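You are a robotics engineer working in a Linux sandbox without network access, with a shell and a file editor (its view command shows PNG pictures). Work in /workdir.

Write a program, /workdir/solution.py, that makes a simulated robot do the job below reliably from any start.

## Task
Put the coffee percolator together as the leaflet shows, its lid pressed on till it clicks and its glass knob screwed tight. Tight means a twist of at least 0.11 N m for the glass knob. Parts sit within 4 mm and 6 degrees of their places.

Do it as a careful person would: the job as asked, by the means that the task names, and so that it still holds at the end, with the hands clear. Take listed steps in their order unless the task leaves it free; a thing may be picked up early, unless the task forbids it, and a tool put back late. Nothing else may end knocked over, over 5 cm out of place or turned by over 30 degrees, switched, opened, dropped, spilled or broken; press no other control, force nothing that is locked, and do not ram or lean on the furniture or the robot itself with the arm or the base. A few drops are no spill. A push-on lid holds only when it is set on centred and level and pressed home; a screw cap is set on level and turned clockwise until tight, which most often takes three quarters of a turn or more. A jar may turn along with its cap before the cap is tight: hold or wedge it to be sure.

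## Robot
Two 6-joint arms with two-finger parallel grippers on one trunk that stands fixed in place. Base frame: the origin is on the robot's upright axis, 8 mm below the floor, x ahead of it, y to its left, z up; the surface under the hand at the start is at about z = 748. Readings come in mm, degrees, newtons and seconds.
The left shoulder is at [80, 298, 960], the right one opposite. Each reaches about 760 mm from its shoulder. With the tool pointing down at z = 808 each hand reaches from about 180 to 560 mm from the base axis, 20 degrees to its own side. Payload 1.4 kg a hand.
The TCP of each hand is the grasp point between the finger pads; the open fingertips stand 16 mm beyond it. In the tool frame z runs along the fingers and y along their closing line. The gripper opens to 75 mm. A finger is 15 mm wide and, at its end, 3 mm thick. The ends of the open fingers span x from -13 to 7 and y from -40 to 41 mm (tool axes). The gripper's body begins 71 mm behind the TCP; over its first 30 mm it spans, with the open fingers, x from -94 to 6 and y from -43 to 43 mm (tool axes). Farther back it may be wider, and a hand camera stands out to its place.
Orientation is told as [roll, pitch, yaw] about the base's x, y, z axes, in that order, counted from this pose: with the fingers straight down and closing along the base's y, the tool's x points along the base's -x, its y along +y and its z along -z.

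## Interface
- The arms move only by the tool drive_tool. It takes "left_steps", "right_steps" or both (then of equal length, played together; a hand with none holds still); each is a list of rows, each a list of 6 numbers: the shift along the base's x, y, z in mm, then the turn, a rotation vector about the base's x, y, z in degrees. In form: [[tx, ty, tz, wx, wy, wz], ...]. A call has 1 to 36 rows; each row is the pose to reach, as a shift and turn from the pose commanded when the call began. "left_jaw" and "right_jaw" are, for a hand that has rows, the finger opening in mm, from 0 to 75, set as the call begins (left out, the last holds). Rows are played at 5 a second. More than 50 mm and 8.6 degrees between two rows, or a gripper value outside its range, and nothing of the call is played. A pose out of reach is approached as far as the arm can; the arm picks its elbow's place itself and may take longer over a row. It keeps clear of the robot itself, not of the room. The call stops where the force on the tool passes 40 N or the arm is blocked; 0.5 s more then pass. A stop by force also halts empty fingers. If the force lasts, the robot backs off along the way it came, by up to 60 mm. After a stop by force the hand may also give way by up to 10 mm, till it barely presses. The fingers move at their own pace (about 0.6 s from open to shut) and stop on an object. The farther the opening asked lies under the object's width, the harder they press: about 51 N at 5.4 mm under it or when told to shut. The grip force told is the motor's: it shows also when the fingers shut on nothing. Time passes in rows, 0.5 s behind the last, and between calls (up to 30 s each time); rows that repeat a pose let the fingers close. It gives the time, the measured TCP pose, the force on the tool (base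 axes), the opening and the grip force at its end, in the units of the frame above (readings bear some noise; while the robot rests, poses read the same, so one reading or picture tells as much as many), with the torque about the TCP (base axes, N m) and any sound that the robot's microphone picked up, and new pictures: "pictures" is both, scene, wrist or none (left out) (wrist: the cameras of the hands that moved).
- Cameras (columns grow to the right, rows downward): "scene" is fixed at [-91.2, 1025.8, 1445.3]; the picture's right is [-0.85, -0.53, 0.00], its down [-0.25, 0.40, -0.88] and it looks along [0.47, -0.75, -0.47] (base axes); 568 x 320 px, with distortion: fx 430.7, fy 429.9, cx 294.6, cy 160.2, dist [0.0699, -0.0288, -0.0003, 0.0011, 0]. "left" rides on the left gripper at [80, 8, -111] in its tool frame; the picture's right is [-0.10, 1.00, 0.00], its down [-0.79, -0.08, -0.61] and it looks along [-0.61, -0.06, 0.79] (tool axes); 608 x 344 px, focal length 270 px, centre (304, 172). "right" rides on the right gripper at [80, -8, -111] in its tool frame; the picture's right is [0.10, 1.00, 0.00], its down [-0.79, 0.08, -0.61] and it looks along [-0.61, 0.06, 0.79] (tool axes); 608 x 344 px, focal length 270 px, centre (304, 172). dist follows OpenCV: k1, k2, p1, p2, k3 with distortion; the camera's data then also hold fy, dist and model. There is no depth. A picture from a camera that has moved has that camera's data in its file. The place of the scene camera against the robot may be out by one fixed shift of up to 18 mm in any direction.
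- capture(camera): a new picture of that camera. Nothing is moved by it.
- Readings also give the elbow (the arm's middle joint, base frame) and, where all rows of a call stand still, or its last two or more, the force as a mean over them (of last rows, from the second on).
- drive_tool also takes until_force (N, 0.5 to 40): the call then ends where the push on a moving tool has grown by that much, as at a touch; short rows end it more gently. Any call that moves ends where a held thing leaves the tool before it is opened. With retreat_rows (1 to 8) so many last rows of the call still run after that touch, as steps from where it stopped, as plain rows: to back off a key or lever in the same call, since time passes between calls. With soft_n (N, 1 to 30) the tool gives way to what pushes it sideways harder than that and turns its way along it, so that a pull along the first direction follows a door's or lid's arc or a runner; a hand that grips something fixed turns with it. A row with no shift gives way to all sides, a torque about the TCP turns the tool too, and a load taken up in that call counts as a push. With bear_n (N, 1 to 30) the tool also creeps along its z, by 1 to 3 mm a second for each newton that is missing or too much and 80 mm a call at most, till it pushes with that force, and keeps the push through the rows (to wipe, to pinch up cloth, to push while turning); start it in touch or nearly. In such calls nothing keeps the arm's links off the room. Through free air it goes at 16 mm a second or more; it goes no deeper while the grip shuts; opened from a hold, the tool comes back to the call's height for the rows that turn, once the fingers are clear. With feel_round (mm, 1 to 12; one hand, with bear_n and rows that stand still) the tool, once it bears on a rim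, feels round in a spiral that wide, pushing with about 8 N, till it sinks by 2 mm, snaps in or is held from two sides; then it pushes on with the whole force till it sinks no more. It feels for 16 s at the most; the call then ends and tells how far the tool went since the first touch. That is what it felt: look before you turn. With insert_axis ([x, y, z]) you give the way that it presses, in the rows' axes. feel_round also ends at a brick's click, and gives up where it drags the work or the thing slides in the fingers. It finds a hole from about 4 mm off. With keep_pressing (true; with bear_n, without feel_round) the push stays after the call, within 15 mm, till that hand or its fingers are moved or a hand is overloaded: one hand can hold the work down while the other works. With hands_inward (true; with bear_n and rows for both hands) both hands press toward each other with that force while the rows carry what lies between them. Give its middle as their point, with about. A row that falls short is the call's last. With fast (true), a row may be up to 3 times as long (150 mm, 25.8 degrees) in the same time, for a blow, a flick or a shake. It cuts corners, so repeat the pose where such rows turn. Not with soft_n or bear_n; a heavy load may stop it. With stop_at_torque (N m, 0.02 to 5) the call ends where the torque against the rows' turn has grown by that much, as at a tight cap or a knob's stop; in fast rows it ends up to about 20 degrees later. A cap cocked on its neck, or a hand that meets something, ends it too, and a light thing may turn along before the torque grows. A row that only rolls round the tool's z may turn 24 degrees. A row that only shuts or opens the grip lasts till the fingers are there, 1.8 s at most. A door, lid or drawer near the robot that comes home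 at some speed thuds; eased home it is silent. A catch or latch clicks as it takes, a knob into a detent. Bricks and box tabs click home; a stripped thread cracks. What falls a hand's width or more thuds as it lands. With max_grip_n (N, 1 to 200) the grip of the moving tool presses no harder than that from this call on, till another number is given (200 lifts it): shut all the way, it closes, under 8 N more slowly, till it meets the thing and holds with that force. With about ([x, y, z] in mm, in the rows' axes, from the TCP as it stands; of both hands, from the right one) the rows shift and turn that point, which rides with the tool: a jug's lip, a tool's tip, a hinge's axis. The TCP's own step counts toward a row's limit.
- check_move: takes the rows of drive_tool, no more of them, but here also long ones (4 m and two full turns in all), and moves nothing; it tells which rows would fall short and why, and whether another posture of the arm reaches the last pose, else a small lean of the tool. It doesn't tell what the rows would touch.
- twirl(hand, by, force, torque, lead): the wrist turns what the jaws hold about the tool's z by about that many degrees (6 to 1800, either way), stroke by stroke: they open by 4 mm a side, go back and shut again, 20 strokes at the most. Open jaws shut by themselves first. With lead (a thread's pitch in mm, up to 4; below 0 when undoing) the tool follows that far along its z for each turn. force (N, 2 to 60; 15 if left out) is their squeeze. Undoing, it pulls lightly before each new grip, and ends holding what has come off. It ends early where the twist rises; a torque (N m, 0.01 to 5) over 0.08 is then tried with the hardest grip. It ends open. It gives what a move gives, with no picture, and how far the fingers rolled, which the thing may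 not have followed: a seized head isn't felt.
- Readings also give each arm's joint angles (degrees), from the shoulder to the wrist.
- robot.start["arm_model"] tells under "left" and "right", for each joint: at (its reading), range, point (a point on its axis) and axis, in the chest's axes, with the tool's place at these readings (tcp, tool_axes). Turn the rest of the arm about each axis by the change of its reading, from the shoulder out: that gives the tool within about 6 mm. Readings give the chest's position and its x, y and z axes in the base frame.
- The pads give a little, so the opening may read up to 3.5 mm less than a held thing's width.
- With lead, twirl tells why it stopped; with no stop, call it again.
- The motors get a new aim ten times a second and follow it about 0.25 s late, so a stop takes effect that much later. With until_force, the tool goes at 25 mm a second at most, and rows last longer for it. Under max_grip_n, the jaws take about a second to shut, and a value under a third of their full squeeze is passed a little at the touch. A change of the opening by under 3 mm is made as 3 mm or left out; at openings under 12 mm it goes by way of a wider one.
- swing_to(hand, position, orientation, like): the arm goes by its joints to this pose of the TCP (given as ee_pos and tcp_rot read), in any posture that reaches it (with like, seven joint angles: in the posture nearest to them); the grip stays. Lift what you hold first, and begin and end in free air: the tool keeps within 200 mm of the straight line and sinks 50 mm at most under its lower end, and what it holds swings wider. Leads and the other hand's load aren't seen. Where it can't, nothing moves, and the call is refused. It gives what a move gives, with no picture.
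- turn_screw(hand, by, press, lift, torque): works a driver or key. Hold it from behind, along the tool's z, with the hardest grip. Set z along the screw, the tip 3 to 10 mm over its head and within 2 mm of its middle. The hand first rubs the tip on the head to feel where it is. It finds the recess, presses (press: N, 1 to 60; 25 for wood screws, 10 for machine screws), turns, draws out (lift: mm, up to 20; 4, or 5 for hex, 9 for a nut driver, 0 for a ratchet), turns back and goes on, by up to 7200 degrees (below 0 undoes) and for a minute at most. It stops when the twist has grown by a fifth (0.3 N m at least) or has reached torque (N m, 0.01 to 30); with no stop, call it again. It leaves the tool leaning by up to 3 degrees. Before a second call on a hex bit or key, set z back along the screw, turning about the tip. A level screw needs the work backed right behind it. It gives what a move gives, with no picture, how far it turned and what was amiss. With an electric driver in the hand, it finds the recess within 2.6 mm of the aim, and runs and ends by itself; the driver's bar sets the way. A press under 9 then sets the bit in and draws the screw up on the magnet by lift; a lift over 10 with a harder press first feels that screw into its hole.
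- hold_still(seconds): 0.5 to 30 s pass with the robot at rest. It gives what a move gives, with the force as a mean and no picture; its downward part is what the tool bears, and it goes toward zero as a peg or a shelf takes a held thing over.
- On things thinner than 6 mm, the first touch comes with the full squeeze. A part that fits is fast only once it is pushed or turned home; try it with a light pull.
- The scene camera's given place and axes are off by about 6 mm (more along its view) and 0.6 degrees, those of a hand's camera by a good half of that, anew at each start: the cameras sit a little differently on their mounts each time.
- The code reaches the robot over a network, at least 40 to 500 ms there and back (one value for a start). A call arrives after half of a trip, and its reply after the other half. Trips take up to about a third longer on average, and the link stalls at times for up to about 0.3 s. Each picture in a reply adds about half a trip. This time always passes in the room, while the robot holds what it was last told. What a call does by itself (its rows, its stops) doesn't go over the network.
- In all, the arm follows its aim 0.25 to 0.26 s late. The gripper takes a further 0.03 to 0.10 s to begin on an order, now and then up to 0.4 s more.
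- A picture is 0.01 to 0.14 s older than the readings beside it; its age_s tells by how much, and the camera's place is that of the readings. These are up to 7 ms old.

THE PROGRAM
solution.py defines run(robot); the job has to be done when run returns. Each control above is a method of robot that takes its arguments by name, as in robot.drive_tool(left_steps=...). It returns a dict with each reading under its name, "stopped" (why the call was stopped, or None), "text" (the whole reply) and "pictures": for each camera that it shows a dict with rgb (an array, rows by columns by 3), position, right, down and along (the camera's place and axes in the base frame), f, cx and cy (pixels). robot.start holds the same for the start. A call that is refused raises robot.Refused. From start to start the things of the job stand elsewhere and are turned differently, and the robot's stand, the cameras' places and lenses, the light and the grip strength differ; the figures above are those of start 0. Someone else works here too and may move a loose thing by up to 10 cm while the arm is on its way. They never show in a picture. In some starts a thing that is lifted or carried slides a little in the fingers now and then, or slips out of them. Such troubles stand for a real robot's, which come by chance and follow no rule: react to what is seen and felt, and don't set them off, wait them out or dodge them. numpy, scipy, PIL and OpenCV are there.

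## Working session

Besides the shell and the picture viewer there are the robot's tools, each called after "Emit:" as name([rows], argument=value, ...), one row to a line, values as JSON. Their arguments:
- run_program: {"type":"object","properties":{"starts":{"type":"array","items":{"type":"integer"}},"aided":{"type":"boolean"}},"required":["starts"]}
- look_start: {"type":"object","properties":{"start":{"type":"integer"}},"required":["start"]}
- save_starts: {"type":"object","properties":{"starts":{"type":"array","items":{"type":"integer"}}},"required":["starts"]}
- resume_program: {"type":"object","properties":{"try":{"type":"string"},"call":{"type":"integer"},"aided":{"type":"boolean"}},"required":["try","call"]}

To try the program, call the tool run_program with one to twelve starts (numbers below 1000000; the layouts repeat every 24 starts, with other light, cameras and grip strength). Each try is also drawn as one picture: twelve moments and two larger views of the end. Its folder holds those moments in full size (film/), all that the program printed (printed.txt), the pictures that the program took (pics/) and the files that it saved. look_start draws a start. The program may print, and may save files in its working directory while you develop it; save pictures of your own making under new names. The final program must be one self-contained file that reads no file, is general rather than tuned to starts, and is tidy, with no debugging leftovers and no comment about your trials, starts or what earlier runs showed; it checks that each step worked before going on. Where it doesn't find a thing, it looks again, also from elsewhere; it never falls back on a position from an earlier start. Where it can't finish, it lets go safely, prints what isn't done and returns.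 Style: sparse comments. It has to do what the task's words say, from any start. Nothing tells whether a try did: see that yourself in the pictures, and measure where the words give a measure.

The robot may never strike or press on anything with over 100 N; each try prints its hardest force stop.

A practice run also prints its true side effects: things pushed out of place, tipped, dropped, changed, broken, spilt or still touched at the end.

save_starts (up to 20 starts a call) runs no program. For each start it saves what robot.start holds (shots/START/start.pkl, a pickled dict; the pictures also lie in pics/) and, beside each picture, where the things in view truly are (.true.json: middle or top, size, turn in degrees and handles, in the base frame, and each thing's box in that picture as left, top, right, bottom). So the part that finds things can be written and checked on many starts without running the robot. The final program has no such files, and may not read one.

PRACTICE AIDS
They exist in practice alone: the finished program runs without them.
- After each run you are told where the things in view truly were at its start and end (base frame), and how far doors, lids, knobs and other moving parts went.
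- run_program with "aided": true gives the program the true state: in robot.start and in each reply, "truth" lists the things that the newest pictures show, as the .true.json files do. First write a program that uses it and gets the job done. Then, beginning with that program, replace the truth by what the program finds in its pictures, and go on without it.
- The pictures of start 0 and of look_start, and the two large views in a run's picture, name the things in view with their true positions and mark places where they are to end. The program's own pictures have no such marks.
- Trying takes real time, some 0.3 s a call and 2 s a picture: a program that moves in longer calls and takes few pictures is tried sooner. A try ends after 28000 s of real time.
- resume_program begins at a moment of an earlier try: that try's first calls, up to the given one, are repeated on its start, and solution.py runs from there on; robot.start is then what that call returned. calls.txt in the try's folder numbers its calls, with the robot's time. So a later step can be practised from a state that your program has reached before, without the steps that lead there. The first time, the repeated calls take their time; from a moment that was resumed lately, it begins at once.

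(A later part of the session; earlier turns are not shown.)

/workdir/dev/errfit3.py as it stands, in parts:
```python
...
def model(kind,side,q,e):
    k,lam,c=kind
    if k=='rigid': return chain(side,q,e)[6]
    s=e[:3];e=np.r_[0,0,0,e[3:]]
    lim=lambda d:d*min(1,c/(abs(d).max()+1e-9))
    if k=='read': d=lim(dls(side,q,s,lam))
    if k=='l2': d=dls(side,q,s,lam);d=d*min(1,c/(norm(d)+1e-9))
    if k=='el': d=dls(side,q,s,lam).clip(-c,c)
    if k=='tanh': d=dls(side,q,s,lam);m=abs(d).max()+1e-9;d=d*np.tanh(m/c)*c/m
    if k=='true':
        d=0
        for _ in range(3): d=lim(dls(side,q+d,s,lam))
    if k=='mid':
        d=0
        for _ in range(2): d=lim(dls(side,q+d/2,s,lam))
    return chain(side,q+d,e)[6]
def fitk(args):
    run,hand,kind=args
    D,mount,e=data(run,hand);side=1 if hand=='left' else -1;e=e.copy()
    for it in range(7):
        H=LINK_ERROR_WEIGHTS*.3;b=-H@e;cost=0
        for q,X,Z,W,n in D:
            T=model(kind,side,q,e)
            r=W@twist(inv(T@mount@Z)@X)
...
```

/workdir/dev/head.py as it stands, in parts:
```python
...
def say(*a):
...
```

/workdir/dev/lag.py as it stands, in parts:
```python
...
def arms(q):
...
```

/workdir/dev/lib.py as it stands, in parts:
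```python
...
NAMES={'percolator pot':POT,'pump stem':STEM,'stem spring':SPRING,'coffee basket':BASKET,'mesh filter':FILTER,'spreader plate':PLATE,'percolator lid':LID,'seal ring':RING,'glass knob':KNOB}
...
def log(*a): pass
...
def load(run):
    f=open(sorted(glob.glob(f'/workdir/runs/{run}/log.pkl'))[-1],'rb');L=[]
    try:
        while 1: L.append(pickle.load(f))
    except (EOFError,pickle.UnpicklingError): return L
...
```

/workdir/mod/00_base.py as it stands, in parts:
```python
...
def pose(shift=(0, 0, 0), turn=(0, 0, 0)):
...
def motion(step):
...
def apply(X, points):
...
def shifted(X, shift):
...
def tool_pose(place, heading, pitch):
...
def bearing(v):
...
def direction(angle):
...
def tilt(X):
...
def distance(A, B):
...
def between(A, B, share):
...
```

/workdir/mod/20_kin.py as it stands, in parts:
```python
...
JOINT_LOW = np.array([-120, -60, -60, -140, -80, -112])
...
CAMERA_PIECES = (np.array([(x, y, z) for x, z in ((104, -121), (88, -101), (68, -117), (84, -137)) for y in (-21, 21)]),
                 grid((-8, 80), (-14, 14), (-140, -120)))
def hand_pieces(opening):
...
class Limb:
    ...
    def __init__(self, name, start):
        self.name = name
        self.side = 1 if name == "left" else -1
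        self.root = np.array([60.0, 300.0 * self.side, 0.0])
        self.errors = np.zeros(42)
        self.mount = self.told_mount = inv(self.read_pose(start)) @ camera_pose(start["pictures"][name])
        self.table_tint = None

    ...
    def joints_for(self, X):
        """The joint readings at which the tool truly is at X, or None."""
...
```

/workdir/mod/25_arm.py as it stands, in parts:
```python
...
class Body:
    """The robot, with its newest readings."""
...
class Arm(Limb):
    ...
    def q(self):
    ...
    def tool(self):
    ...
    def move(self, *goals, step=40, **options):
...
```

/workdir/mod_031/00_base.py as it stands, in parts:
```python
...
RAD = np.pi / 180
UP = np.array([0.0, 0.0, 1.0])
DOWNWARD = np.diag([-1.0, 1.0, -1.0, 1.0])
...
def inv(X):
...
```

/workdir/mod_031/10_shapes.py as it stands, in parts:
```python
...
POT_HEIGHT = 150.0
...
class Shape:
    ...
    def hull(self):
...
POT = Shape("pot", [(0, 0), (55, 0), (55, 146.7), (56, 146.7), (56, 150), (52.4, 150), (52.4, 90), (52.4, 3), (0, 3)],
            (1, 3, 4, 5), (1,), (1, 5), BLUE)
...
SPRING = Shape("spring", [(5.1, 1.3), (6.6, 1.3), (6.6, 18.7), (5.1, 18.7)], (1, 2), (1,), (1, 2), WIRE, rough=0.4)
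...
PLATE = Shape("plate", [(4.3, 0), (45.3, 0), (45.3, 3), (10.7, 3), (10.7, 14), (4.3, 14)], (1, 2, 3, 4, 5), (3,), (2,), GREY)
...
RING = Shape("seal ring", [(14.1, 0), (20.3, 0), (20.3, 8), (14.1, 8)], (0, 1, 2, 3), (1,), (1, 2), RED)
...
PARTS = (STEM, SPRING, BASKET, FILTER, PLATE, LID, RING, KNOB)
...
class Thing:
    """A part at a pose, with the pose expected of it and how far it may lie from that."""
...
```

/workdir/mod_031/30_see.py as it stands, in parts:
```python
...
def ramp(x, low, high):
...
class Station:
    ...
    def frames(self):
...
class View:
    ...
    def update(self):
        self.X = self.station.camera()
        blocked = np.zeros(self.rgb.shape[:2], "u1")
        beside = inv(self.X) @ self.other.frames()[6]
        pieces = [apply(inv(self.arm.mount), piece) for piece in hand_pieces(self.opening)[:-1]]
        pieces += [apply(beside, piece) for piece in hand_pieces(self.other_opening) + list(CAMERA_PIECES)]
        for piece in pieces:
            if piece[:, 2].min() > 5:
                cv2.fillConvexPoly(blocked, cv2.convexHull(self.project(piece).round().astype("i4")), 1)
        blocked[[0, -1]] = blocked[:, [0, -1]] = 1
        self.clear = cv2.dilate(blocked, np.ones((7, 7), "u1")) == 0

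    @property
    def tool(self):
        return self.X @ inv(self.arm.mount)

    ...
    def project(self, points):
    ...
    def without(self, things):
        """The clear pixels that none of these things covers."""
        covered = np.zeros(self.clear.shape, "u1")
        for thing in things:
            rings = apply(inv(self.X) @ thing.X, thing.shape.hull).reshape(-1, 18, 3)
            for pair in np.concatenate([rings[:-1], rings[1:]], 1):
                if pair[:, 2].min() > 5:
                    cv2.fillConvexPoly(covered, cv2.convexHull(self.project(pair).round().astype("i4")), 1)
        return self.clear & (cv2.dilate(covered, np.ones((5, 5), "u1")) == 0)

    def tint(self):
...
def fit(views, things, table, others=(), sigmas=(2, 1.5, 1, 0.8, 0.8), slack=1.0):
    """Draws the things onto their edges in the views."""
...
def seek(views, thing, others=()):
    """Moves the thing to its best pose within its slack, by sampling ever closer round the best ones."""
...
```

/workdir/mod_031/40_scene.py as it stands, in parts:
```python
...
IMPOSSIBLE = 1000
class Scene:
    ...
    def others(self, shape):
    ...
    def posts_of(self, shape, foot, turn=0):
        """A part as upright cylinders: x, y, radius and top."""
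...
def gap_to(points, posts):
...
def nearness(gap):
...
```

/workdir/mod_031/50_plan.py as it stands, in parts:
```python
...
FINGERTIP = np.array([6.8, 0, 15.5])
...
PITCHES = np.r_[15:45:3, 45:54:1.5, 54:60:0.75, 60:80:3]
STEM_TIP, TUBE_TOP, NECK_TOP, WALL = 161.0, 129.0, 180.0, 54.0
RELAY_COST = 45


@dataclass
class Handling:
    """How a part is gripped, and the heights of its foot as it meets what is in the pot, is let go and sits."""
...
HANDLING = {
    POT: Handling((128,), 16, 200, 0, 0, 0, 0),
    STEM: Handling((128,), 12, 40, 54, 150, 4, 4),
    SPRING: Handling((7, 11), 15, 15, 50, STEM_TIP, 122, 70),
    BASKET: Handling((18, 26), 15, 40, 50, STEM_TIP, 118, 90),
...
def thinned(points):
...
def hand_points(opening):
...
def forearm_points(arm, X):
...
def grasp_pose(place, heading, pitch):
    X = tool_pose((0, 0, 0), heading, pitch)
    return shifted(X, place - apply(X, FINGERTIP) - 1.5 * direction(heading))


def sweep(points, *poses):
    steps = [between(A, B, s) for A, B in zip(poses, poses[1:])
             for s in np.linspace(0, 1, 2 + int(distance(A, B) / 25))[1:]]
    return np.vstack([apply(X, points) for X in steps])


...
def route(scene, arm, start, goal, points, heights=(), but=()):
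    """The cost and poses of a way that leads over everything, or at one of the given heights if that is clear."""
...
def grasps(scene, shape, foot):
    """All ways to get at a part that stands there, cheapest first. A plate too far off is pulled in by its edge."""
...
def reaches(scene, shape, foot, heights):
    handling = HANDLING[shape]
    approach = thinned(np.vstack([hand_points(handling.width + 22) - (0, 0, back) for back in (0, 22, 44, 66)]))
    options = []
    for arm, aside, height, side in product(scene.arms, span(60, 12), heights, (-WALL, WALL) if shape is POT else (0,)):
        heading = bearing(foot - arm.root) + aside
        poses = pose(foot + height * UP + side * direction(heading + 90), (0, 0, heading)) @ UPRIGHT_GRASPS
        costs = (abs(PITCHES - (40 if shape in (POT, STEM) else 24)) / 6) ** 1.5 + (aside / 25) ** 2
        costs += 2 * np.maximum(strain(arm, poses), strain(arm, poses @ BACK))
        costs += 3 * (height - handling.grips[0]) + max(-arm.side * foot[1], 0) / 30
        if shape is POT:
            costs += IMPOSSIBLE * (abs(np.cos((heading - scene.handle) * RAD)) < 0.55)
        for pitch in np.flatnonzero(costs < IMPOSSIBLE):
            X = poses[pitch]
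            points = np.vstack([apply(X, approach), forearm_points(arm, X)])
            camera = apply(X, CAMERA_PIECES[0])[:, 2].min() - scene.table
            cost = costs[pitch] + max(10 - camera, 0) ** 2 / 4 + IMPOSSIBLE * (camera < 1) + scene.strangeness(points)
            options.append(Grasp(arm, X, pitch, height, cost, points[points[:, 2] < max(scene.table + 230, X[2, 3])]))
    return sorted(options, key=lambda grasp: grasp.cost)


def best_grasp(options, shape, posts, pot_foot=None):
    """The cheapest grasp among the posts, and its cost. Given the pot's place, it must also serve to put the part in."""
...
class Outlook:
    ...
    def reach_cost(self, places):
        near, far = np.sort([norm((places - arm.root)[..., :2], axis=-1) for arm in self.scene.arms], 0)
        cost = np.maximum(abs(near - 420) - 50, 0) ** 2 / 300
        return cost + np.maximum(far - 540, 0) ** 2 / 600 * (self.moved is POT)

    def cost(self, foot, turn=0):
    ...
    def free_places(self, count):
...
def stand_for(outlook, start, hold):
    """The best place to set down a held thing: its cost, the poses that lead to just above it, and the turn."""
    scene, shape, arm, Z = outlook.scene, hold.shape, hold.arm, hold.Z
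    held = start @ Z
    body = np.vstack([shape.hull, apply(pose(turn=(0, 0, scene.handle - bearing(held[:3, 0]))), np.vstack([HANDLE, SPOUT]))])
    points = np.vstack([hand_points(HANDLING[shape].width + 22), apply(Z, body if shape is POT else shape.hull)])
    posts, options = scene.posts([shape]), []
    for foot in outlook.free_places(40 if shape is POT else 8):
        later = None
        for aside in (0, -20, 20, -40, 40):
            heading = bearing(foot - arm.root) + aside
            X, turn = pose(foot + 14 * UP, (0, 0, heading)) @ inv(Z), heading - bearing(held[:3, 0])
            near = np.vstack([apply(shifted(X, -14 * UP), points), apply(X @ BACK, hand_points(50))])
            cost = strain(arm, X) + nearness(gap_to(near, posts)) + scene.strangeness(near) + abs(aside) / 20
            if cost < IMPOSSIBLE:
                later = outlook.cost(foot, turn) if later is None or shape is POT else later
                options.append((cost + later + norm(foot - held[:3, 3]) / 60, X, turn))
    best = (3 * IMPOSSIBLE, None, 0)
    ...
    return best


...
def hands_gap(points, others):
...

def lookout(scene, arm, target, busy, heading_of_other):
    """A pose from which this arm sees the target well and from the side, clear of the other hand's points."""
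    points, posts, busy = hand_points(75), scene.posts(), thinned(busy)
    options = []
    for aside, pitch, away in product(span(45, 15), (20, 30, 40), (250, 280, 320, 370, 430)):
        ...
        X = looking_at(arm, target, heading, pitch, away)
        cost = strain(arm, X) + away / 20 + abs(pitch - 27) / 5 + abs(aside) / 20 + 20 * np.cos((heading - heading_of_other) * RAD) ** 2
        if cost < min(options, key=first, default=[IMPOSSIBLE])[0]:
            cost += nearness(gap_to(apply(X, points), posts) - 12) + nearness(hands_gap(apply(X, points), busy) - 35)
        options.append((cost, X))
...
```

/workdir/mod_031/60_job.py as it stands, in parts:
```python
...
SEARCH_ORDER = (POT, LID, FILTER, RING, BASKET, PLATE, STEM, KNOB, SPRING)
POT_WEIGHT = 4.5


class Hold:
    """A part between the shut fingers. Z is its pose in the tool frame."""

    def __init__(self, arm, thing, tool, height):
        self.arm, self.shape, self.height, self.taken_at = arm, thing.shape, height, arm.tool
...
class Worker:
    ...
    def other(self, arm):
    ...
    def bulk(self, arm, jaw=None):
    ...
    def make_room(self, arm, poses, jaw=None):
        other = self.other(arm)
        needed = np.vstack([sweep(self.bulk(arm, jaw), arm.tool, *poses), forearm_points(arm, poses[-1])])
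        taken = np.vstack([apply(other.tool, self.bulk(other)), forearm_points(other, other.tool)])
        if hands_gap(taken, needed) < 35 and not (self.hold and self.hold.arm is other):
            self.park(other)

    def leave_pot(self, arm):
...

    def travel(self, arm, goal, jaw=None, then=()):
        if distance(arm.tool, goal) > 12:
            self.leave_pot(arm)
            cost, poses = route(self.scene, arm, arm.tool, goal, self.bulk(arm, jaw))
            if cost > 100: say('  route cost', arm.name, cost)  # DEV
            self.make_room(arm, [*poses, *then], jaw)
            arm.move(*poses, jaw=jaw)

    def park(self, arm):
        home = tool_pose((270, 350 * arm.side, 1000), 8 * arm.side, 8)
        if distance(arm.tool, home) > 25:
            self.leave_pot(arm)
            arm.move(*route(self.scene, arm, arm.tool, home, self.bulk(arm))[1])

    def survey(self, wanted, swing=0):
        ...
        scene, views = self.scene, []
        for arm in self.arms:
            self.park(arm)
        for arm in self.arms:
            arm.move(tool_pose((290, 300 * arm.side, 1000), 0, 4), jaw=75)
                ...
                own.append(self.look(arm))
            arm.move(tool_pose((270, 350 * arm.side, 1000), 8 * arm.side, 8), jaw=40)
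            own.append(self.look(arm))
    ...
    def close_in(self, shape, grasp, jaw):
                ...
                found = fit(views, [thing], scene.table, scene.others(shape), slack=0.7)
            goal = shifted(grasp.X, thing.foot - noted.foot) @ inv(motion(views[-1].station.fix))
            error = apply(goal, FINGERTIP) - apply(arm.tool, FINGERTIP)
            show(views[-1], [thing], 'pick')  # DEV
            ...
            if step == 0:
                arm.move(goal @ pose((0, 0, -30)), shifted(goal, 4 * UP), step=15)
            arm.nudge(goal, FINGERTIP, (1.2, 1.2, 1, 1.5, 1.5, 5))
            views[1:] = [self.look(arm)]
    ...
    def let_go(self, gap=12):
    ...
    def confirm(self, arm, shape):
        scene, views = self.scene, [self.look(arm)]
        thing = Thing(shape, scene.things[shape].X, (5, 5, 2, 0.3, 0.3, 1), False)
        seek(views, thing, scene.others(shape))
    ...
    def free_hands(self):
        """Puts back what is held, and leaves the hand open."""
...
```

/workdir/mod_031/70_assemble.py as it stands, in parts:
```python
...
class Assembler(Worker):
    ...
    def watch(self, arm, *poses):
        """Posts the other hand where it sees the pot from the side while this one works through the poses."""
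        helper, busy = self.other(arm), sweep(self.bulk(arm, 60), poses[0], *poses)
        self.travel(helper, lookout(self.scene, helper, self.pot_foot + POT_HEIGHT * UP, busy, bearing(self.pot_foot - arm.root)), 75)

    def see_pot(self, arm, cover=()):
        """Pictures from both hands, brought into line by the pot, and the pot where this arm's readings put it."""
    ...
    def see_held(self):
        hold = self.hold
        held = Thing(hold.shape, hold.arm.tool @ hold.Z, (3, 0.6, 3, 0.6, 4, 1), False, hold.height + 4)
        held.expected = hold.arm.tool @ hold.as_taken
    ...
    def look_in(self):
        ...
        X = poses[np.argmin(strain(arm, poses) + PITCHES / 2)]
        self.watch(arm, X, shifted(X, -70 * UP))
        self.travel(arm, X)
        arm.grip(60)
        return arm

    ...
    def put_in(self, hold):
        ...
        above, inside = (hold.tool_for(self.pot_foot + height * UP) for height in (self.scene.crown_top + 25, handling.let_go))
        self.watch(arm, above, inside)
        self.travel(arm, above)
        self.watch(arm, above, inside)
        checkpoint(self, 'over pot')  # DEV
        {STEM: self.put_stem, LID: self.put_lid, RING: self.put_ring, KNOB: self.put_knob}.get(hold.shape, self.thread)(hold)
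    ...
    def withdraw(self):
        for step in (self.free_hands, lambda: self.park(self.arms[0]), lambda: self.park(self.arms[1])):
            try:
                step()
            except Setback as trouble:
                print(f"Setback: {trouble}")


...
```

View /workdir/pics/m.png

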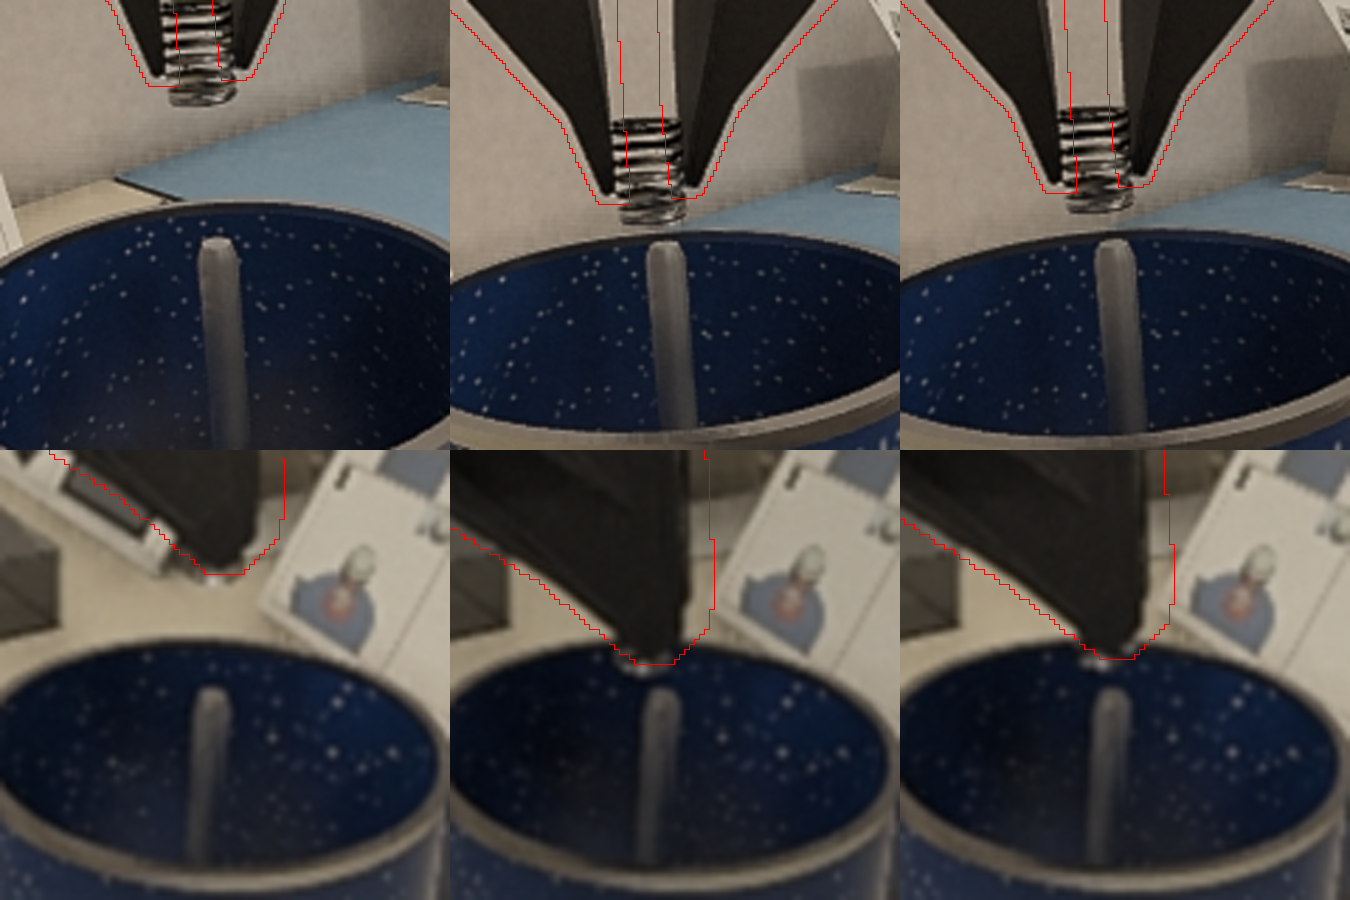

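```bash
cd /workdir && for r in runs/02[6-9]_* runs/031_*; do r=$(basename $r); ./L $r | grep -E "^spring (left|right)|held spri" | awk -v r=$r 'BEGIN{n=0} /^spring/{p=$2" p"$6" h"$8; next} {n++; if(n==1||n==3) print r,p,$0} END{print "   n=",n}' | sed -e 's/#[0-9]*#[0-9]* held spri//' | cut -c1-140; done
```

```text
026_start8 left p24.0 h6  [4.2 -5.6 179.9] t2.7 [(.88,276 .77,36 .74,391 .29,14)] T[-8.4 2.3 190. ] t0 T[-0.4 2.3 4. ] t1
026_start8 left p24.0 h6  [-2.2 3.2 153.4] t2.2 [(.8,376 .73,36 .75,370 .44,11)] T[-14.4 10.3 162. ] t1 T[-0.4 2.3 4. ] t1
   n= 10
027_start22 left p27.0 h9  [0.9 2.4 193.3] t1.4 [(.68,257 .79,36 .8,398 .83,9)] T[2.1 -0.2 189. ] t1 T[-0.9 -0.2 4. ] t0
027_start22 left p27.0 h9  [-0.6 0.3 166.3] t0.4 [(.82,360 .84,35 .81,379 .87,9)] T[-0.9 -0.2 166. ] t1 T[-0.9 -0.2 4. ] t0
   n= 4
027_start5 left p24.0 h9  [1.4 -1. 187.6] t4.8 [(.69,221 .68,35 .75,398 .85,11)] T[0.1 -2.7 187. ] t1 T[-0.9 -2.7 4. ] t1
027_start5 left p24.0 h9  [-0.6 1.6 168. ] t2.7 [(.84,269 .79,35 .75,379 .85,10)] T[0.1 1.3 168. ] t6 T[-0.9 -2.7 4. ] t1
   n= 7
027_start8 left p24.0 h9  [-0.6 1.3 188.5] t1.9 [(.57,263 .55,35 .78,398 .78,9)] T[0.4 0.8 189. ] t1 T[0.4 1.8 4. ] t0
027_start8 left p24.0 h9  [0.5 1.3 167.9] t1.2 [(.81,355 .75,33 .76,379)] T[-0.6 1.8 169. ] t3 T[0.4 1.8 4. ] t0
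   n= 4
   n= 0
   n= 0
   n= 0
   n= 0
029_start22 left p24.0 h7  [2.2 -0.7 191.3] t2.7 [(.89,262 .81,32 .77,394 .91,9)] T[1.6 -0.2 191. ] t1 T[0.6 -1.2 4. ] t0
029_start22 left p24.0 h7  [-0.3 -1.3 165.5] t1.6 [(.82,360 .81,32 .79,375 .97,8)] T[-0.4 -2.2 166. ] t0 T[0.6 -1.2 4. ] t0
   n= 7
029_start5 left p33.0 h7  [-0.5 -1. 189.2] t1.4 [(.6,232 .74,36 .76,392 .85,10)] T[-0.8 -1.1 188. ] t0 T[0.2 -0.1 4. ] t0
029_start5 left p33.0 h7  [0.9 1.2 166.8] t0.6 [(.8,322 .76,37 .72,376 .81,8)] T[1.2 1.9 167. ] t3 T[0.2 -0.1 4. ] t0
   n= 7
029_start8 left p24.0 h7  [0.5 1.8 188.7] t2.5 [(.88,268 .74,35 .77,396 .94,10)] T[0.9 1.9 189. ] t0 T[-1.1 1.9 4. ] t1
029_start8 left p24.0 h7  [-0.3 -0.1 168.8] t0.9 [(.83,347 .76,35 .78,377 .96,8)] T[-0.1 -0.1 169. ] t3 T[-1.1 1.9 4. ] t1
   n= 4
031_start16 left p33.0 h7  [1.6 -1.1 185.9] t2.0 [(.58,279 .74,34 .78,393 .82,11)] T[0.7 -1.5 185. ] t0 T[-0.3 -1.5 4. ] t0
031_start16 left p33.0 h7  [1.7 0.2 167.1] t1.2 [(.82,349 .74,33 .78,378 .95,10)] T[1.7 -0.5 167. ] t3 T[-0.3 -1.5 4. ] t0
   n= 4
031_start20 right p49.5 h11  [0.4 1.6 180.6] t0.6 [(.78,269 .76,42 .73,398 .27,13)] T[-3.2 -0.3 183. ] t0 T[0.8 -1.3 4. ] t0
031_start20 right p49.5 h11  [2.1 -0. 168.6] t1.1 [(.75,353 .73,43 .71,388 .77,12)] T[2.8 0.7 170. ] t1 T[0.8 -1.3 4. ] t0
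   n= 4
031_start3 right p49.5 h7  [1.9 -0.4 185.7] t2.4 [(.81,324 .85,31 .67,398 .59,13)] T[3.7 0.9 186. ] t0 T[-0.3 -1.1 4. ] t0
031_start3 right p49.5 h7  [2.2 0. 167.1] t0.3 [(.77,398 .85,31 .66,375 .72,14)] T[2.7 -0.1 167. ] t2 T[-0.3 -1.1 4. ] t0
   n= 7
   n= 0
031_start59 left p48.0 h7  [2.7 -2.4 188. ] t0.5 [(.85,303 .92,29 .69,394 .26,14)] T[-1.5 0.6 191. ] t1 T[-1.5 -0.4 4. ] t1
031_start59 left p48.0 h7  [1.2 0.4 167.4] t0.4 [(.78,400 .9,29 .7,375 .51,8)] T[-1.5 2.6 169. ] t1 T[-1.5 -0.4 4. ] t1
   n= 43
031_start61 left p27.0 h7  [6.2 -4.3 191. ] t3.9 [(.69,272 .77,33 .64,387 .78,11)] T[7.3 -4.2 189. ] t2 T[0.3 -0.2 4. ] t0
031_start61 left p27.0 h7  [-0. 1.3 156.5] t4.9 [(.83,379 .79,32 .64,362 .94,8)] T[1.3 0.8 156. ] t3 T[0.3 -0.2 4. ] t0
   n= 3
031_start64 left p30.0 h7  [2.1 2.5 188.2] t2.3 [(.57,273 .84,38 .67,394 .82,11)] T[1.9 2.4 187. ] t1 T[-1.1 1.4 4. ] t0
031_start64 left p30.0 h7  [3.8 0.3 167.6] t0.3 [(.81,329 .74,39 .67,384 .78,11)] T[3.9 -0.6 169. ] t2 T[-1.1 1.4 4. ] t0
   n= 9
   n= 0
```

```bash
cd /workdir && for r in 029_start22 029_start5 031_start3 031_start64 031_start20; do echo $r; ./L $r | grep -E "held spri" | sed -e 's/ held spri//' | cut -c1-140; done
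```

```text
029_start22
#12#13 [2.2 -0.7 191.3] t2.7 [(.89,262 .81,32 .77,394 .91,9)] T[1.6 -0.2 191. ] t1 T[0.6 -1.2 4. ] t0
#14#15 [0. 0.1 166.4] t3.1 [(.83,361 .8,32 .78,375 .93,8)] T[0.6 -0.2 166. ] t1 T[0.6 -1.2 4. ] t0
#16#17 [-0.3 -1.3 165.5] t1.6 [(.82,360 .81,32 .79,375 .97,8)] T[-0.4 -2.2 166. ] t0 T[0.6 -1.2 4. ] t0
#18#19 [0.9 -0.6 167.2] t1.1 [(.83,354 .81,32 .79,376 .93,8)] T[0.6 -1.2 167. ] t1 T[0.6 -1.2 4. ] t0
#20#21 [0.1 -0.1 157.8] t0.4 [(.83,372 .88,31 .79,369 .85,8)] T[-0.4 -0.2 157. ] t1 T[0.6 -1.2 4. ] t0
#22#23 [0.2 -0.6 165.8] t1.3 [(.82,360 .77,32 .78,375 .96,8)] T[0.6 -1.2 165. ] t1 T[0.6 -1.2 4. ] t0
#24#25 [-1.1 0.3 150.7] t0.7 [(.82,368 .92,32 .79,366 .96,8)] T[-1.4 -0.2 151. ] t1 T[-0.4 -0.2 4. ] t1
029_start5
#16#17 [-0.5 -1. 189.2] t1.4 [(.6,232 .74,36 .76,392 .85,10)] T[-0.8 -1.1 188. ] t0 T[0.2 -0.1 4. ] t0
#18#19 [-0.2 -0.1 164.8] t2.0 [(.79,325 .8,36 .74,372)] T[-0.8 0.9 165. ] t2 T[0.2 -0.1 4. ] t0
#20#21 [0.9 1.2 166.8] t0.6 [(.8,322 .76,37 .72,376 .81,8)] T[1.2 1.9 167. ] t3 T[0.2 -0.1 4. ] t0
#22#23 [1.3 1.4 166.9] t1.5 [(.79,321 .84,36 .74,376 .73,8)] T[0.2 1.9 167. ] t3 T[0.2 -0.1 4. ] t0
#24#25 [1.1 1. 167.8] t1.5 [(.8,313 .86,36 .74,376 .96,8)] T[0.2 1.9 168. ] t3 T[0.2 -0.1 4. ] t0
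#26#27 [0.8 -0.4 167. ] t0.3 [(.79,322 .86,36 .74,373)] T[0.2 0.9 167. ] t5 T[0.2 -0.1 4. ] t0
#28#29 [-0.1 1.6 150. ] t2.2 [(.76,359 .88,36 .74,362)] T[-0.8 2.9 150. ] t3 T[0.2 0.9 4. ] t1
031_start3
#17#18 [1.9 -0.4 185.7] t2.4 [(.81,324 .85,31 .67,398 .59,13)] T[3.7 0.9 186. ] t0 T[-0.3 -1.1 4. ] t0
#19#20 [1.1 1.2 167.2] t0.3 [(.78,398 .82,31 .65,375 .75,14)] T[1.7 0.9 167. ] t2 T[-0.3 -1.1 4. ] t0
#21#22 [2.2 0. 167.1] t0.3 [(.77,398 .85,31 .66,375 .72,14)] T[2.7 -0.1 167. ] t2 T[-0.3 -1.1 4. ] t0
#23#24 [0.1 1.3 166.7] t0.5 [(.77,398 .82,31 .68,376 .74,14)] T[0.7 0.9 166. ] t2 T[-0.3 -1.1 4. ] t0
#25#26 [1. -0.4 167.7] t0.4 [(.78,398 .82,31 .66,377 .76,14)] T[1.7 -0.1 167. ] t2 T[-0.3 -1.1 4. ] t0
#27#28 [1.1 0.1 167.9] t0.3 [(.77,398 .83,31 .67,375 .77,14)] T[1.7 -0.1 168. ] t2 T[-0.3 -1.1 4. ] t0
#29#30 [-0.1 -0.5 151.4] t2.2 [(.8,380 .86,31 .68,363 .94,15)] T[0.7 -1.1 151. ] t1 T[-0.3 -1.1 4. ] t0
031_start64
#12#13 [2.1 2.5 188.2] t2.3 [(.57,273 .84,38 .67,394 .82,11)] T[1.9 2.4 187. ] t1 T[-1.1 1.4 4. ] t0
#14#15 [-0.4 -1.4 166.5] t6.4 [(.81,377 .64,39 .66,376 .9,10)] T[-1.1 -1.6 167. ] t4 T[-1.1 1.4 4. ] t0
#16#17 [3.8 0.3 167.6] t0.3 [(.81,329 .74,39 .67,384 .78,11)] T[3.9 -0.6 169. ] t2 T[-1.1 1.4 4. ] t0
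#18#19 [1. -0.9 168.4] t4.4 [(.85,343 .79,38 .66,379 .83,10)] T[0.9 -1.6 168. ] t2 T[-1.1 1.4 4. ] t0
#20#21 [1.7 0.8 166.3] t5.3 [(.81,366 .69,39 .66,378 .78,10)] T[0.9 1.4 167. ] t1 T[-1.1 1.4 4. ] t0
#22#23 [1.5 0.4 158. ] t0.5 [(.83,363 .69,39 .66,372 .58,10)] T[0.9 0.4 159. ] t3 T[-1.1 1.4 4. ] t0
#24#25 [-0.1 0.3 157.9] t1.0 [(.83,362 .65,39 .66,372 .68,11)] T[-0.1 -0.6 158. ] t4 T[-1.1 1.4 4. ] t0
#26#27 [0.6 -0.2 164.8] t1.2 [(.84,362 .58,37 .66,375 .69,11)] T[-0.1 -0.6 165. ] t3 T[-1.1 1.4 4. ] t0
#28#29 [-3. 2.1 151.2] t2.9 [(.81,375 .71,39 .66,368 .62,12)] T[-2.1 1.4 151. ] t5 T[-2.1 1.4 4. ] t1
031_start20
#18#19 [0.4 1.6 180.6] t0.6 [(.78,269 .76,42 .73,398 .27,13)] T[-3.2 -0.3 183. ] t0 T[0.8 -1.3 4. ] t0
#20#21 [-1.2 -2.1 169.2] t2.7 [(.74,381 .73,42 .73,388 .59,12)] T[-1.2 -2.3 171. ] t0 T[0.8 -1.3 4. ] t0
#22#23 [2.1 -0. 168.6] t1.1 [(.75,353 .73,43 .71,388 .77,12)] T[2.8 0.7 170. ] t1 T[0.8 -1.3 4. ] t0
#24#25 [0.6 -0.8 153.1] t1.5 [(.75,376 .81,40 .72,367 .92,10)] T[0.8 -0.3 153. ] t3 T[0.8 -1.3 4. ] t0
```

```bash
cd /workdir && cat >> dev/lib.py <<'EOF'
class FakeRobot:
    Refused=KeyError
    def __init__(s,replies): s.replies=list(replies);s.start=s.replies[0]
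    def capture(s,camera):
        r=s.replies.pop(0);assert camera in r['pictures'];return r
def called(*a): pass
def show(*a): pass
def report(*a): LAST[:]=a
def checkpoint(*a): pass
def qs(found): return [(round(float(s.quality),2),s.count) for s in found]
LAST=[]
def cks(run):
    out=[]
    for line in open(f'/workdir/runs/{run}/log.txt'):
        if line.startswith('== ck'):
            w=line.split();out.append((int(w[2]),' '.join(w[3:-1]),float(w[-1])))
    return out
_LOGS={}
def replay(run,call,clock):
    if run not in _LOGS: _LOGS.clear();_LOGS[run]=[l for l in load(run) if l[0]=='view']
    L=_LOGS[run]
    R=[l[2] for l in L if l[2]['clock']>clock] or [L[-1][2]]
    body=Body(FakeRobot(R))
    class U(pickle.Unpickler):
        def persistent_load(s,k): return body if k=='BODY' else globals()[{'_A':'Assembler'}.get(k,k)]
    return U(open(f'/workdir/runs/{run}/ck_{call}.pkl','rb')).load()
def true_rel(reply,shape):
    T={NAMES[t['name']]:t for t in reply.get('truth') or [] if t['name'] in NAMES}
    if POT not in T or shape not in T: return None
    f=lambda t:np.r_[t['centre'][:2],t['foot_top_z'][0]]
    return f(T[shape])-f(T[POT])+13.3*direction(T[POT]['yaw']),T[shape]['tilt']
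EOF
cat > dev/spring.py <<'EOF'
from dev.lib import *
import dev.lib as M
shape=globals()[sys.argv[1]];N=int(sys.argv[2])
allE=[]
for run in sorted(os.path.basename(d) for p in sys.argv[3:] for d in glob.glob('/workdir/runs/'+p)):
    for call,tag,clock in cks(run):
        if tag!='over pot': continue
        job=replay(run,call,clock)
        if job.hold.shape is not shape: continue
        E=[];out=direction(bearing(job.pot_foot-job.hold.arm.root));side=np.cross(UP,out);Q=[]
        for k in range(N):
            R=job.body.robot.replies
            if len(R)<2 or job.hold.arm.name not in R[0]['pictures']: break
            job.body.reply=R[0]
            if not job.hold.firm: break
            try: pot,held=job.see_held()
            except Setback as e: print(e);break
            t=true_rel(job.body.reply,shape);rel=inv(pot.X)@held.X
            c=apply(rel,shape.height/2*UP);e=np.r_[c[:2],rel[2,3]]-t[0];E.append([e@out,e@side,e[2],tilt(rel)-t[1]]);Q=qs(LAST[-1])
        E=np.array(E);allE.append(E)
        print(run,'p%.0f'%tilt(job.hold.arm.tool@DOWNWARD),'out',E[:,0].round(1),'side %.1f z %.1f'%(E[:,1].mean(),E[:,2].mean()),Q[1::2])
        break
E=np.vstack(allE);print('mean',E.mean(0),'sd',E.std(0))
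EOF
python3 -m dev.spring SPRING 4 '029*' '031*'
```

```text
029_start22 p23 out [ 0.1 -0.2 -0.2  0.3] side 0.3 z 0.1 [(0.87, 33), (0.94, 8)]
029_start5 p36 out [1.2 0.2 1.1 2. ] side -0.2 z 0.3 [(0.89, 36)]
029_start8 p18 out [-0.4 -0.4  0.5] side -0.0 z -0.2 [(0.84, 34)]
031_start16 p28 out [ 0.6 -0.6  0. ] side 0.4 z 0.0 [(0.78, 33), (0.92, 8)]
031_start20 p24 out [-0.3 -1.1 -0.6] side -0.1 z -1.0 [(0.81, 40), (0.93, 10)]
031_start3 p52 out [-1.3 -0.4 -0.4 -0.8] side 0.4 z 0.5 [(0.84, 31), (0.74, 14)]
031_start59 p48 out [3.5 3.4 4.9 4.4] side 0.3 z -0.5 [(0.63, 23)]
031_start61 p24 out [-0.6 -0.5] side -0.8 z 0.5 [(0.79, 32), (0.95, 8)]
031_start64 p32 out [-0.4 -0.5 -0.3  0.2] side 0.5 z -1.0 [(0.7, 39), (0.79, 10)]
mean [ 0.44  0.13 -0.17 -0.05] sd [1.55 0.49 0.85 1.76]
```

```bash
cd /workdir && cat > dev/a.py <<'EOF'
from dev.ed import sub
sub('30','''        blocked = np.zeros(self.rgb.shape[:2], "u1")
        beside = inv(self.X) @ self.other.frames()[6]
        pieces = [apply(inv(self.arm.mount), piece) for piece in hand_pieces(self.opening)[:-1]]
        pieces += [apply(beside, piece) for piece in hand_pieces(self.other_opening) + list(CAMERA_PIECES)]
        for piece in pieces:
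            if piece[:, 2].min() > 5:
                cv2.fillConvexPoly(blocked, cv2.convexHull(self.project(piece).round().astype("i4")), 1)
        blocked[[0, -1]] = blocked[:, [0, -1]] = 1
        self.clear = cv2.dilate(blocked, np.ones((7, 7), "u1")) == 0
''','''        beside = inv(self.X) @ self.other.frames()[6]
        self.clear = self.uncovered([apply(inv(self.arm.mount), piece) for piece in hand_pieces(self.opening)[:-1]], 3)
        self.clear &= self.uncovered([apply(beside, piece) for piece in hand_pieces(self.other_opening) + list(CAMERA_PIECES)], 1)
        self.clear = np.pad(self.clear[4:-4, 4:-4], 4)

    def uncovered(self, pieces, margin):
        covered = np.zeros(self.rgb.shape[:2], "u1")
        for piece in pieces:
            if piece[:, 2].min() > 5:
                cv2.fillConvexPoly(covered, cv2.convexHull(self.project(piece).round().astype("i4")), 1)
        return cv2.dilate(covered, np.ones((2 * margin + 1,) * 2, "u1")) == 0
''')
sub('30','''        covered = np.zeros(self.clear.shape, "u1")
        for thing in things:
            rings = apply(inv(self.X) @ thing.X, thing.shape.hull).reshape(-1, 18, 3)
            for pair in np.concatenate([rings[:-1], rings[1:]], 1):
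                if pair[:, 2].min() > 5:
                    cv2.fillConvexPoly(covered, cv2.convexHull(self.project(pair).round().astype("i4")), 1)
        return self.clear & (cv2.dilate(covered, np.ones((5, 5), "u1")) == 0)
''','''        hulls = [apply(inv(self.X) @ thing.X, thing.shape.hull).reshape(-1, 18, 3) for thing in things]
        return self.clear & self.uncovered([pair for rings in hulls for pair in np.hstack([rings[:-1], rings[1:]])], 2)
''')
sub('70','(3, 0.6, 3, 0.6, 4, 1), False, hold.height + 4)','(3, 0.6, 3, 0.6, min(hold.shape.hull.std() / 4, 4), 1), False, hold.height + 4)')
EOF
python3 -m dev.a; python3 -m dev.spring SPRING 4 '029*' '031*'; python3 -c "
from dev.lib import *
print([(s.name,round(s.hull.std()/4,1)) for s in PARTS])"
```

```text
029_start22 p23 out [-0.1 -0.4 -0.3 -0.3] side 0.2 z 0.2 [(0.88, 32), (0.92, 11)]
029_start5 p36 out [1.5 1.3 0.8 1. ] side 0.2 z 0.2 [(0.8, 34), (0.83, 11)]
029_start8 p18 out [-0.6 -0.2  0.1] side 0.0 z -0.1 [(0.87, 34), (0.88, 10)]
031_start16 p28 out [ 0.9 -0.  -0.5] side 0.3 z 0.1 [(0.74, 33), (0.85, 12)]
031_start20 p24 out [-0.3 -1.  -0.2] side -0.1 z -1.1 [(0.78, 40), (0.89, 14)]
031_start3 p52 out [-0.4 -0.1 -0.3 -0.7] side 0.4 z 0.4 [(0.82, 31), (0.81, 18)]
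031_start59 p48 out [2.2 0.7 3.8 2.3] side 0.4 z -0.9 [(0.74, 26), (0.68, 13)]
031_start61 p24 out [-0.9 -0.9] side -0.6 z 0.4 [(0.75, 33), (0.89, 11)]
031_start64 p32 out [-0.1 -0.5  0.9  0.3] side 0.5 z -0.8 [(0.56, 37), (0.67, 13)]
mean [ 0.26  0.19 -0.18  0.42] sd [1.06 0.41 0.97 0.92]
[('stem', np.float64(11.9)), ('spring', np.float64(1.9)), ('basket', np.float64(5.8)), ('filter', np.float64(5.4)), ('plate', np.float64(4.0)), ('lid', np.float64(6.0)), ('seal ring', np.float64(2.6)), ('knob', np.float64(3.5))]
```

```bash
cd /workdir && cat > dev/a.py <<'EOF'
from dev.ed import sub
sub('70','min(hold.shape.hull.std() / 4, 4)','min(hold.shape.profile.max() / 10, 4)')
sub('50','POT: Handling((128,), 16','POT: Handling((128, 133, 138), 16')
sub('50','SPRING: Handling((7, 11)','SPRING: Handling((9, 12)')
sub('50','''    return shifted(X, place - apply(X, FINGERTIP) - 1.5 * direction(heading))
''','''    return shifted(X, place - apply(X, FINGERTIP) - 1.5 * ramp(pitch, 50, 27) * direction(heading))
''')
sub('50','''            costs += IMPOSSIBLE * (abs(np.cos((heading - scene.handle) * RAD)) < 0.55)
''','''            wall_spanned = (POT_HEIGHT - height) * np.tan(PITCHES * RAD)
            costs += IMPOSSIBLE * ((wall_spanned > 33) | (abs(np.cos((heading - scene.handle) * RAD)) < 0.55))
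''')
sub('50','''def sweep(points, *poses):
    steps = [between(A, B, s) for A, B in zip(poses, poses[1:])
             for s in np.linspace(0, 1, 2 + int(distance(A, B) / 25))[1:]]
    return np.vstack([apply(X, points) for X in steps])
''','''def stages(poses):
    return [between(A, B, s) for A, B in zip(poses, poses[1:]) for s in np.linspace(0, 1, 2 + int(distance(A, B) / 25))[1:]]


def sweep(points, *poses):
    return np.vstack([apply(X, points) for X in stages(poses)])


def space_taken(arm, points, *poses):
    return thinned(np.vstack([part for X in (poses[0], *stages(poses)) for part in (apply(X, points), forearm_points(arm, X))]))
''')
sub('50','''def lookout(scene, arm, target, busy, heading_of_other):
    """A pose from which this arm sees the target well and from the side, clear of the other hand's points."""
    points, posts, busy = hand_points(75), scene.posts(), thinned(busy)
''','''def lookout(scene, arm, target, busy, heading_of_other, best_pitch):
    """A pose from which this arm sees the target well and from the side, clear of the other arm's points."""
    points, posts = hand_points(75), scene.posts()
''')
sub('50','abs(pitch - 27) / 5 +','abs(pitch - best_pitch) / 3 +')
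sub('50','nearness(hands_gap(apply(X, points), busy) - 35)','nearness(hands_gap(space_taken(arm, points, X), busy) - ARMS_APART + 10)')
sub('50','RELAY_COST = 45\n','RELAY_COST = 45\nARMS_APART = 55\n')
sub('50','''        return cost + np.maximum(far - 540, 0) ** 2 / 600 * (self.moved is POT)
''','''        return cost + np.maximum(far - 540, 0) ** 2 / (600 if self.moved is POT else 6000)
''')
sub('50','outlook.free_places(40 if shape is POT else 8)','outlook.free_places(40 if shape is POT else 12)')
sub('60','''        other = self.other(arm)
        needed = np.vstack([sweep(self.bulk(arm, jaw), arm.tool, *poses), forearm_points(arm, poses[-1])])
        taken = np.vstack([apply(other.tool, self.bulk(other)), forearm_points(other, other.tool)])
        if hands_gap(taken, needed) < 35 and not (self.hold and self.hold.arm is other):
            self.park(other)
''','''        other, needed = self.other(arm), space_taken(arm, self.bulk(arm, jaw), arm.tool, *poses)
        gaps = [hands_gap(space_taken(other, self.bulk(other), X), needed) for X in (other.tool, *homes(other))]
        if gaps[0] < ARMS_APART:
            self.park(other, np.minimum(gaps[1:], ARMS_APART + 10).argmax())
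''')
sub('60','''    def travel(self, arm, goal, jaw=None, then=()):
        if distance(arm.tool, goal) > 12:
            self.leave_pot(arm)
            cost, poses = route(self.scene, arm, arm.tool, goal, self.bulk(arm, jaw))
            if cost > 100: say('  route cost', arm.name, cost)  # DEV
            self.make_room(arm, [*poses, *then], jaw)
            arm.move(*poses, jaw=jaw)

    def park(self, arm):
        home = tool_pose((270, 350 * arm.side, 1000), 8 * arm.side, 8)
        if distance(arm.tool, home) > 25:
            self.leave_pot(arm)
            arm.move(*route(self.scene, arm, arm.tool, home, self.bulk(arm))[1])
''','''    def travel(self, arm, goal, jaw=None, then=(), right_of_way=True):
        if distance(arm.tool, goal) > 12:
            self.leave_pot(arm)
            cost, poses = route(self.scene, arm, arm.tool, goal, self.bulk(arm, jaw))
            if cost > 100: say('  route cost', arm.name, cost)  # DEV
            if right_of_way:
                self.make_room(arm, [*poses, *then], jaw)
            arm.move(*poses, jaw=jaw)

    def park(self, arm, aside=0):
        self.travel(arm, homes(arm)[aside], right_of_way=False)

    def far_hand_last(self):
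        return sorted(self.arms, key=lambda arm: -arm.side * arm.tool[1, 3])
''')
sub('60','''        for arm in self.arms:
            self.park(arm)
''','''        for arm in self.far_hand_last():
            self.park(arm)
''')
sub('60','''arm.move(tool_pose((270, 350 * arm.side, 1000), 8 * arm.side, 8), jaw=40)''','''arm.move(homes(arm)[0], jaw=40)''')
sub('60','''POT_WEIGHT = 4.5

''','''POT_WEIGHT = 4.5


def homes(arm):
    return [tool_pose(arm.root + 220 * direction(angle * arm.side) + 1000 * UP, angle * arm.side, 8) for angle in (12, 42, 72)]

''')
sub('60','''            goal = shifted(grasp.X, thing.foot - noted.foot) @ inv(motion(views[-1].station.fix))
''','''            goal = within_reach(arm, shifted(grasp.X, thing.foot - noted.foot) @ inv(motion(views[-1].station.fix)))
''')
sub('60','''                arm.move(goal @ pose((0, 0, -30)), shifted(goal, 4 * UP), step=15)
''','''                arm.move(shifted(goal @ pose((0, 0, -30)), 4 * UP), within_reach(arm, shifted(goal, 4 * UP)), step=15)
''')
sub('50','''def stages(poses):''','''def within_reach(arm, X):
    """Leans the tool a little about its fingertips if the arm is too short for the pose."""
    leaning = (X @ pose(FINGERTIP, (0, -lean, 0)) @ pose(-FINGERTIP) for lean in np.arange(0, 3.1, 0.5))
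    return next((Y for Y in leaning if (q := arm.joints_for(Y)) is not None and q[2] > JOINT_LOW[2]), X)


def stages(poses):''')
sub('60','(5, 5, 2, 0.3, 0.3, 1)','(7, 7, 2, 0.3, 0.3, 1)')
sub('70','''        helper, busy = self.other(arm), sweep(self.bulk(arm, 60), poses[0], *poses)
        self.travel(helper, lookout(self.scene, helper, self.pot_foot + POT_HEIGHT * UP, busy, bearing(self.pot_foot - arm.root)), 75)
''','''        helper, busy = self.other(arm), space_taken(arm, self.bulk(arm, 60), *poses)
        pitch = 40 if self.hold and self.hold.shape is SPRING else 27
        post = lookout(self.scene, helper, self.pot_foot + POT_HEIGHT * UP, busy, bearing(self.pot_foot - arm.root), pitch)
        self.travel(helper, post, 75, right_of_way=False)
''')
sub('70','''        self.watch(arm, X, shifted(X, -70 * UP))
        self.travel(arm, X)
''','''        self.travel(arm, X)
        self.watch(arm, X, shifted(X, -70 * UP))
''')
sub('70','''        self.watch(arm, above, inside)
        self.travel(arm, above)
''','''        self.travel(arm, above, then=[inside])
''')
sub('70','''        for step in (self.free_hands, lambda: self.park(self.arms[0]), lambda: self.park(self.arms[1])):
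            try:
                step()
            except Setback as trouble:
                print(f"Setback: {trouble}")
''','''        for _ in range(2):
            with suppress(Setback):
                self.free_hands()
        for arm in self.far_hand_last():
            with suppress(Setback):
                if self.hold:
                    self.let_go()
                self.park(arm)
''')
EOF
python3 -m dev.a; cat > dev/a.py <<'EOF'
from dev.lib import *
job=replay('031_start16',266,483.6);s=job.scene
print(tilt(within_reach(job.arms[0],tool_pose((60+700,300,760),0,50))@DOWNWARD))
for sh,t in s.things.items(): print(sh.name,t.foot)
o=grasps(s,PLATE,s.things[PLATE].foot);print(len(o))
for g in o[:12]: print(g.arm.name,PITCHES[g.pitch],g.height,round(g.cost),g.pull,[(t.shape.name,round(gap_to(g.points,s.posts_of(t.shape,t.foot)))) for t in s.others(PLATE)])
print(best_grasp(o,PLATE,s.posts([PLATE,*PARTS])))
EOF
python3 -m dev.a
```

```text
50.0
lid [ 593.18 -112.08  748.23]
seal ring [ 466.89 -104.77  748.41]
plate [ 782.22 -153.7   748.29]
knob [487.63  70.77 748.31]
pot [507.14 -26.26 748.34]
41
right 63.0 7 1243 None [('lid', 1), ('seal ring', 93), ('knob', 222), ('pot', 84)]
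right 66.0 7 1368 None [('lid', 1), ('seal ring', 92), ('knob', 222), ('pot', 84)]
right 66.0 7 1377 None [('lid', -32), ('seal ring', 68), ('knob', 165), ('pot', 29)]
right 66.0 7 1391 None [('lid', 35), ('seal ring', 119), ('knob', 253), ('pot', 115)]
right 66.0 5 1400 None [('lid', 1), ('seal ring', 92), ('knob', 222), ('pot', 84)]
right 66.0 5 1408 None [('lid', -34), ('seal ring', 68), ('knob', 165), ('pot', 29)]
right 66.0 5 1424 None [('lid', 35), ('seal ring', 118), ('knob', 253), ('pot', 115)]
right 69.0 7 1536 None [('lid', 1), ('seal ring', 92), ('knob', 222), ('pot', 84)]
right 69.0 7 1541 None [('lid', -37), ('seal ring', 67), ('knob', 165), ('pot', 29)]
right 69.0 7 1556 None [('lid', 34), ('seal ring', 111), ('knob', 254), ('pot', 116)]
right 69.0 5 1576 None [('lid', 1), ('seal ring', 92), ('knob', 222), ('pot', 84)]
right 69.0 5 1582 None [('lid', -37), ('seal ring', 67), ('knob', 165), ('pot', 29)]
(1000, None)
```

```bash
cd /workdir && cat > dev/a.py <<'EOF'
from dev.ed import sub
sub('50','''    if shape is PLATE and not options:
''','''    if shape is PLATE and all(grasp.cost > 2 * RELAY_COST for grasp in options):
''')
sub('50','''    return sorted(options, key=lambda grasp: grasp.cost)


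def best''','''    return sorted((grasp for grasp in options if grasp.cost < IMPOSSIBLE), key=lambda grasp: grasp.cost)


def best''')
EOF
python3 -m dev.a; cat > dev/a.py <<'EOF'
from dev.lib import *
job=replay('031_start16',266,483.6);s=job.scene
for r in (675,680,685,690): print(tilt(within_reach(job.arms[0],tool_pose((60+r,300,770),0,50))@DOWNWARD))
o=grasps(s,PLATE,s.things[PLATE].foot);print(len(o))
for g in o[:6]: print(g.arm.name,PITCHES[g.pitch],g.height,round(g.cost),g.pull,[(t.shape.name,round(gap_to(g.points,s.posts_of(t.shape,t.foot)))) for t in s.others(PLATE)])
c,g=best_grasp(o,PLATE,s.posts([PLATE]));print(c)
job=replay('031_start64',372,438.1);s=job.scene
arm=job.arms[0] if 'left' in job.body.robot.replies[0]['pictures'] else job.arms[1]
for k in range(1):
    seat=pose(162*UP)
    views,pot=job.see_pot(arm,[Thing(RING,shifted(seat,job.pot_foot))])
    for rise,slack in ((0,(2,2,2,1,1,1)),(5,(2,2,5,15,15,1)),(17,(2,2,5,15,15,1))):
        part=Thing(RING,shifted(pot.X@seat,rise*UP),slack,False,4);seek(views,part,[pot]);f=fit(views,[part],0,[pot],slack=.01)
        rel=inv(pot.X)@part.X;print(rel[:3,3],tilt(rel),qs(f))
EOF
python3 -m dev.a
```

```text
50.0
50.5
51.5
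53.0
14
right 52.5 3 106 [-53.91 -10.92  -0.  ] [('lid', 1), ('seal ring', 69), ('knob', 211), ('pot', 75)]
right 54.0 3 108 [-53.91 -10.92  -0.  ] [('lid', 1), ('seal ring', 69), ('knob', 211), ('pot', 74)]
right 52.5 3 112 [-53.91 -10.92  -0.  ] [('lid', -8), ('seal ring', 29), ('knob', 174), ('pot', 40)]
right 54.0 3 112 [-53.91 -10.92  -0.  ] [('lid', -10), ('seal ring', 29), ('knob', 174), ('pot', 38)]
right 54.75 3 113 [-53.91 -10.92  -0.  ] [('lid', 1), ('seal ring', 69), ('knob', 211), ('pot', 74)]
right 51.0 3 114 [-53.91 -10.92  -0.  ] [('lid', 1), ('seal ring', 69), ('knob', 211), ('pot', 76)]
122.84948403495335
[  0.87  -2.47 164.15] 0.8057488833722746 [(0.35, 142), (0.35, 78)]
[  2.31  -1.38 169.16] 19.583003589363322 [(0.68, 179), (0.68, 96)]
[  2.35  -1.37 169.19] 19.746680685266895 [(0.71, 179), (0.68, 96)]
```

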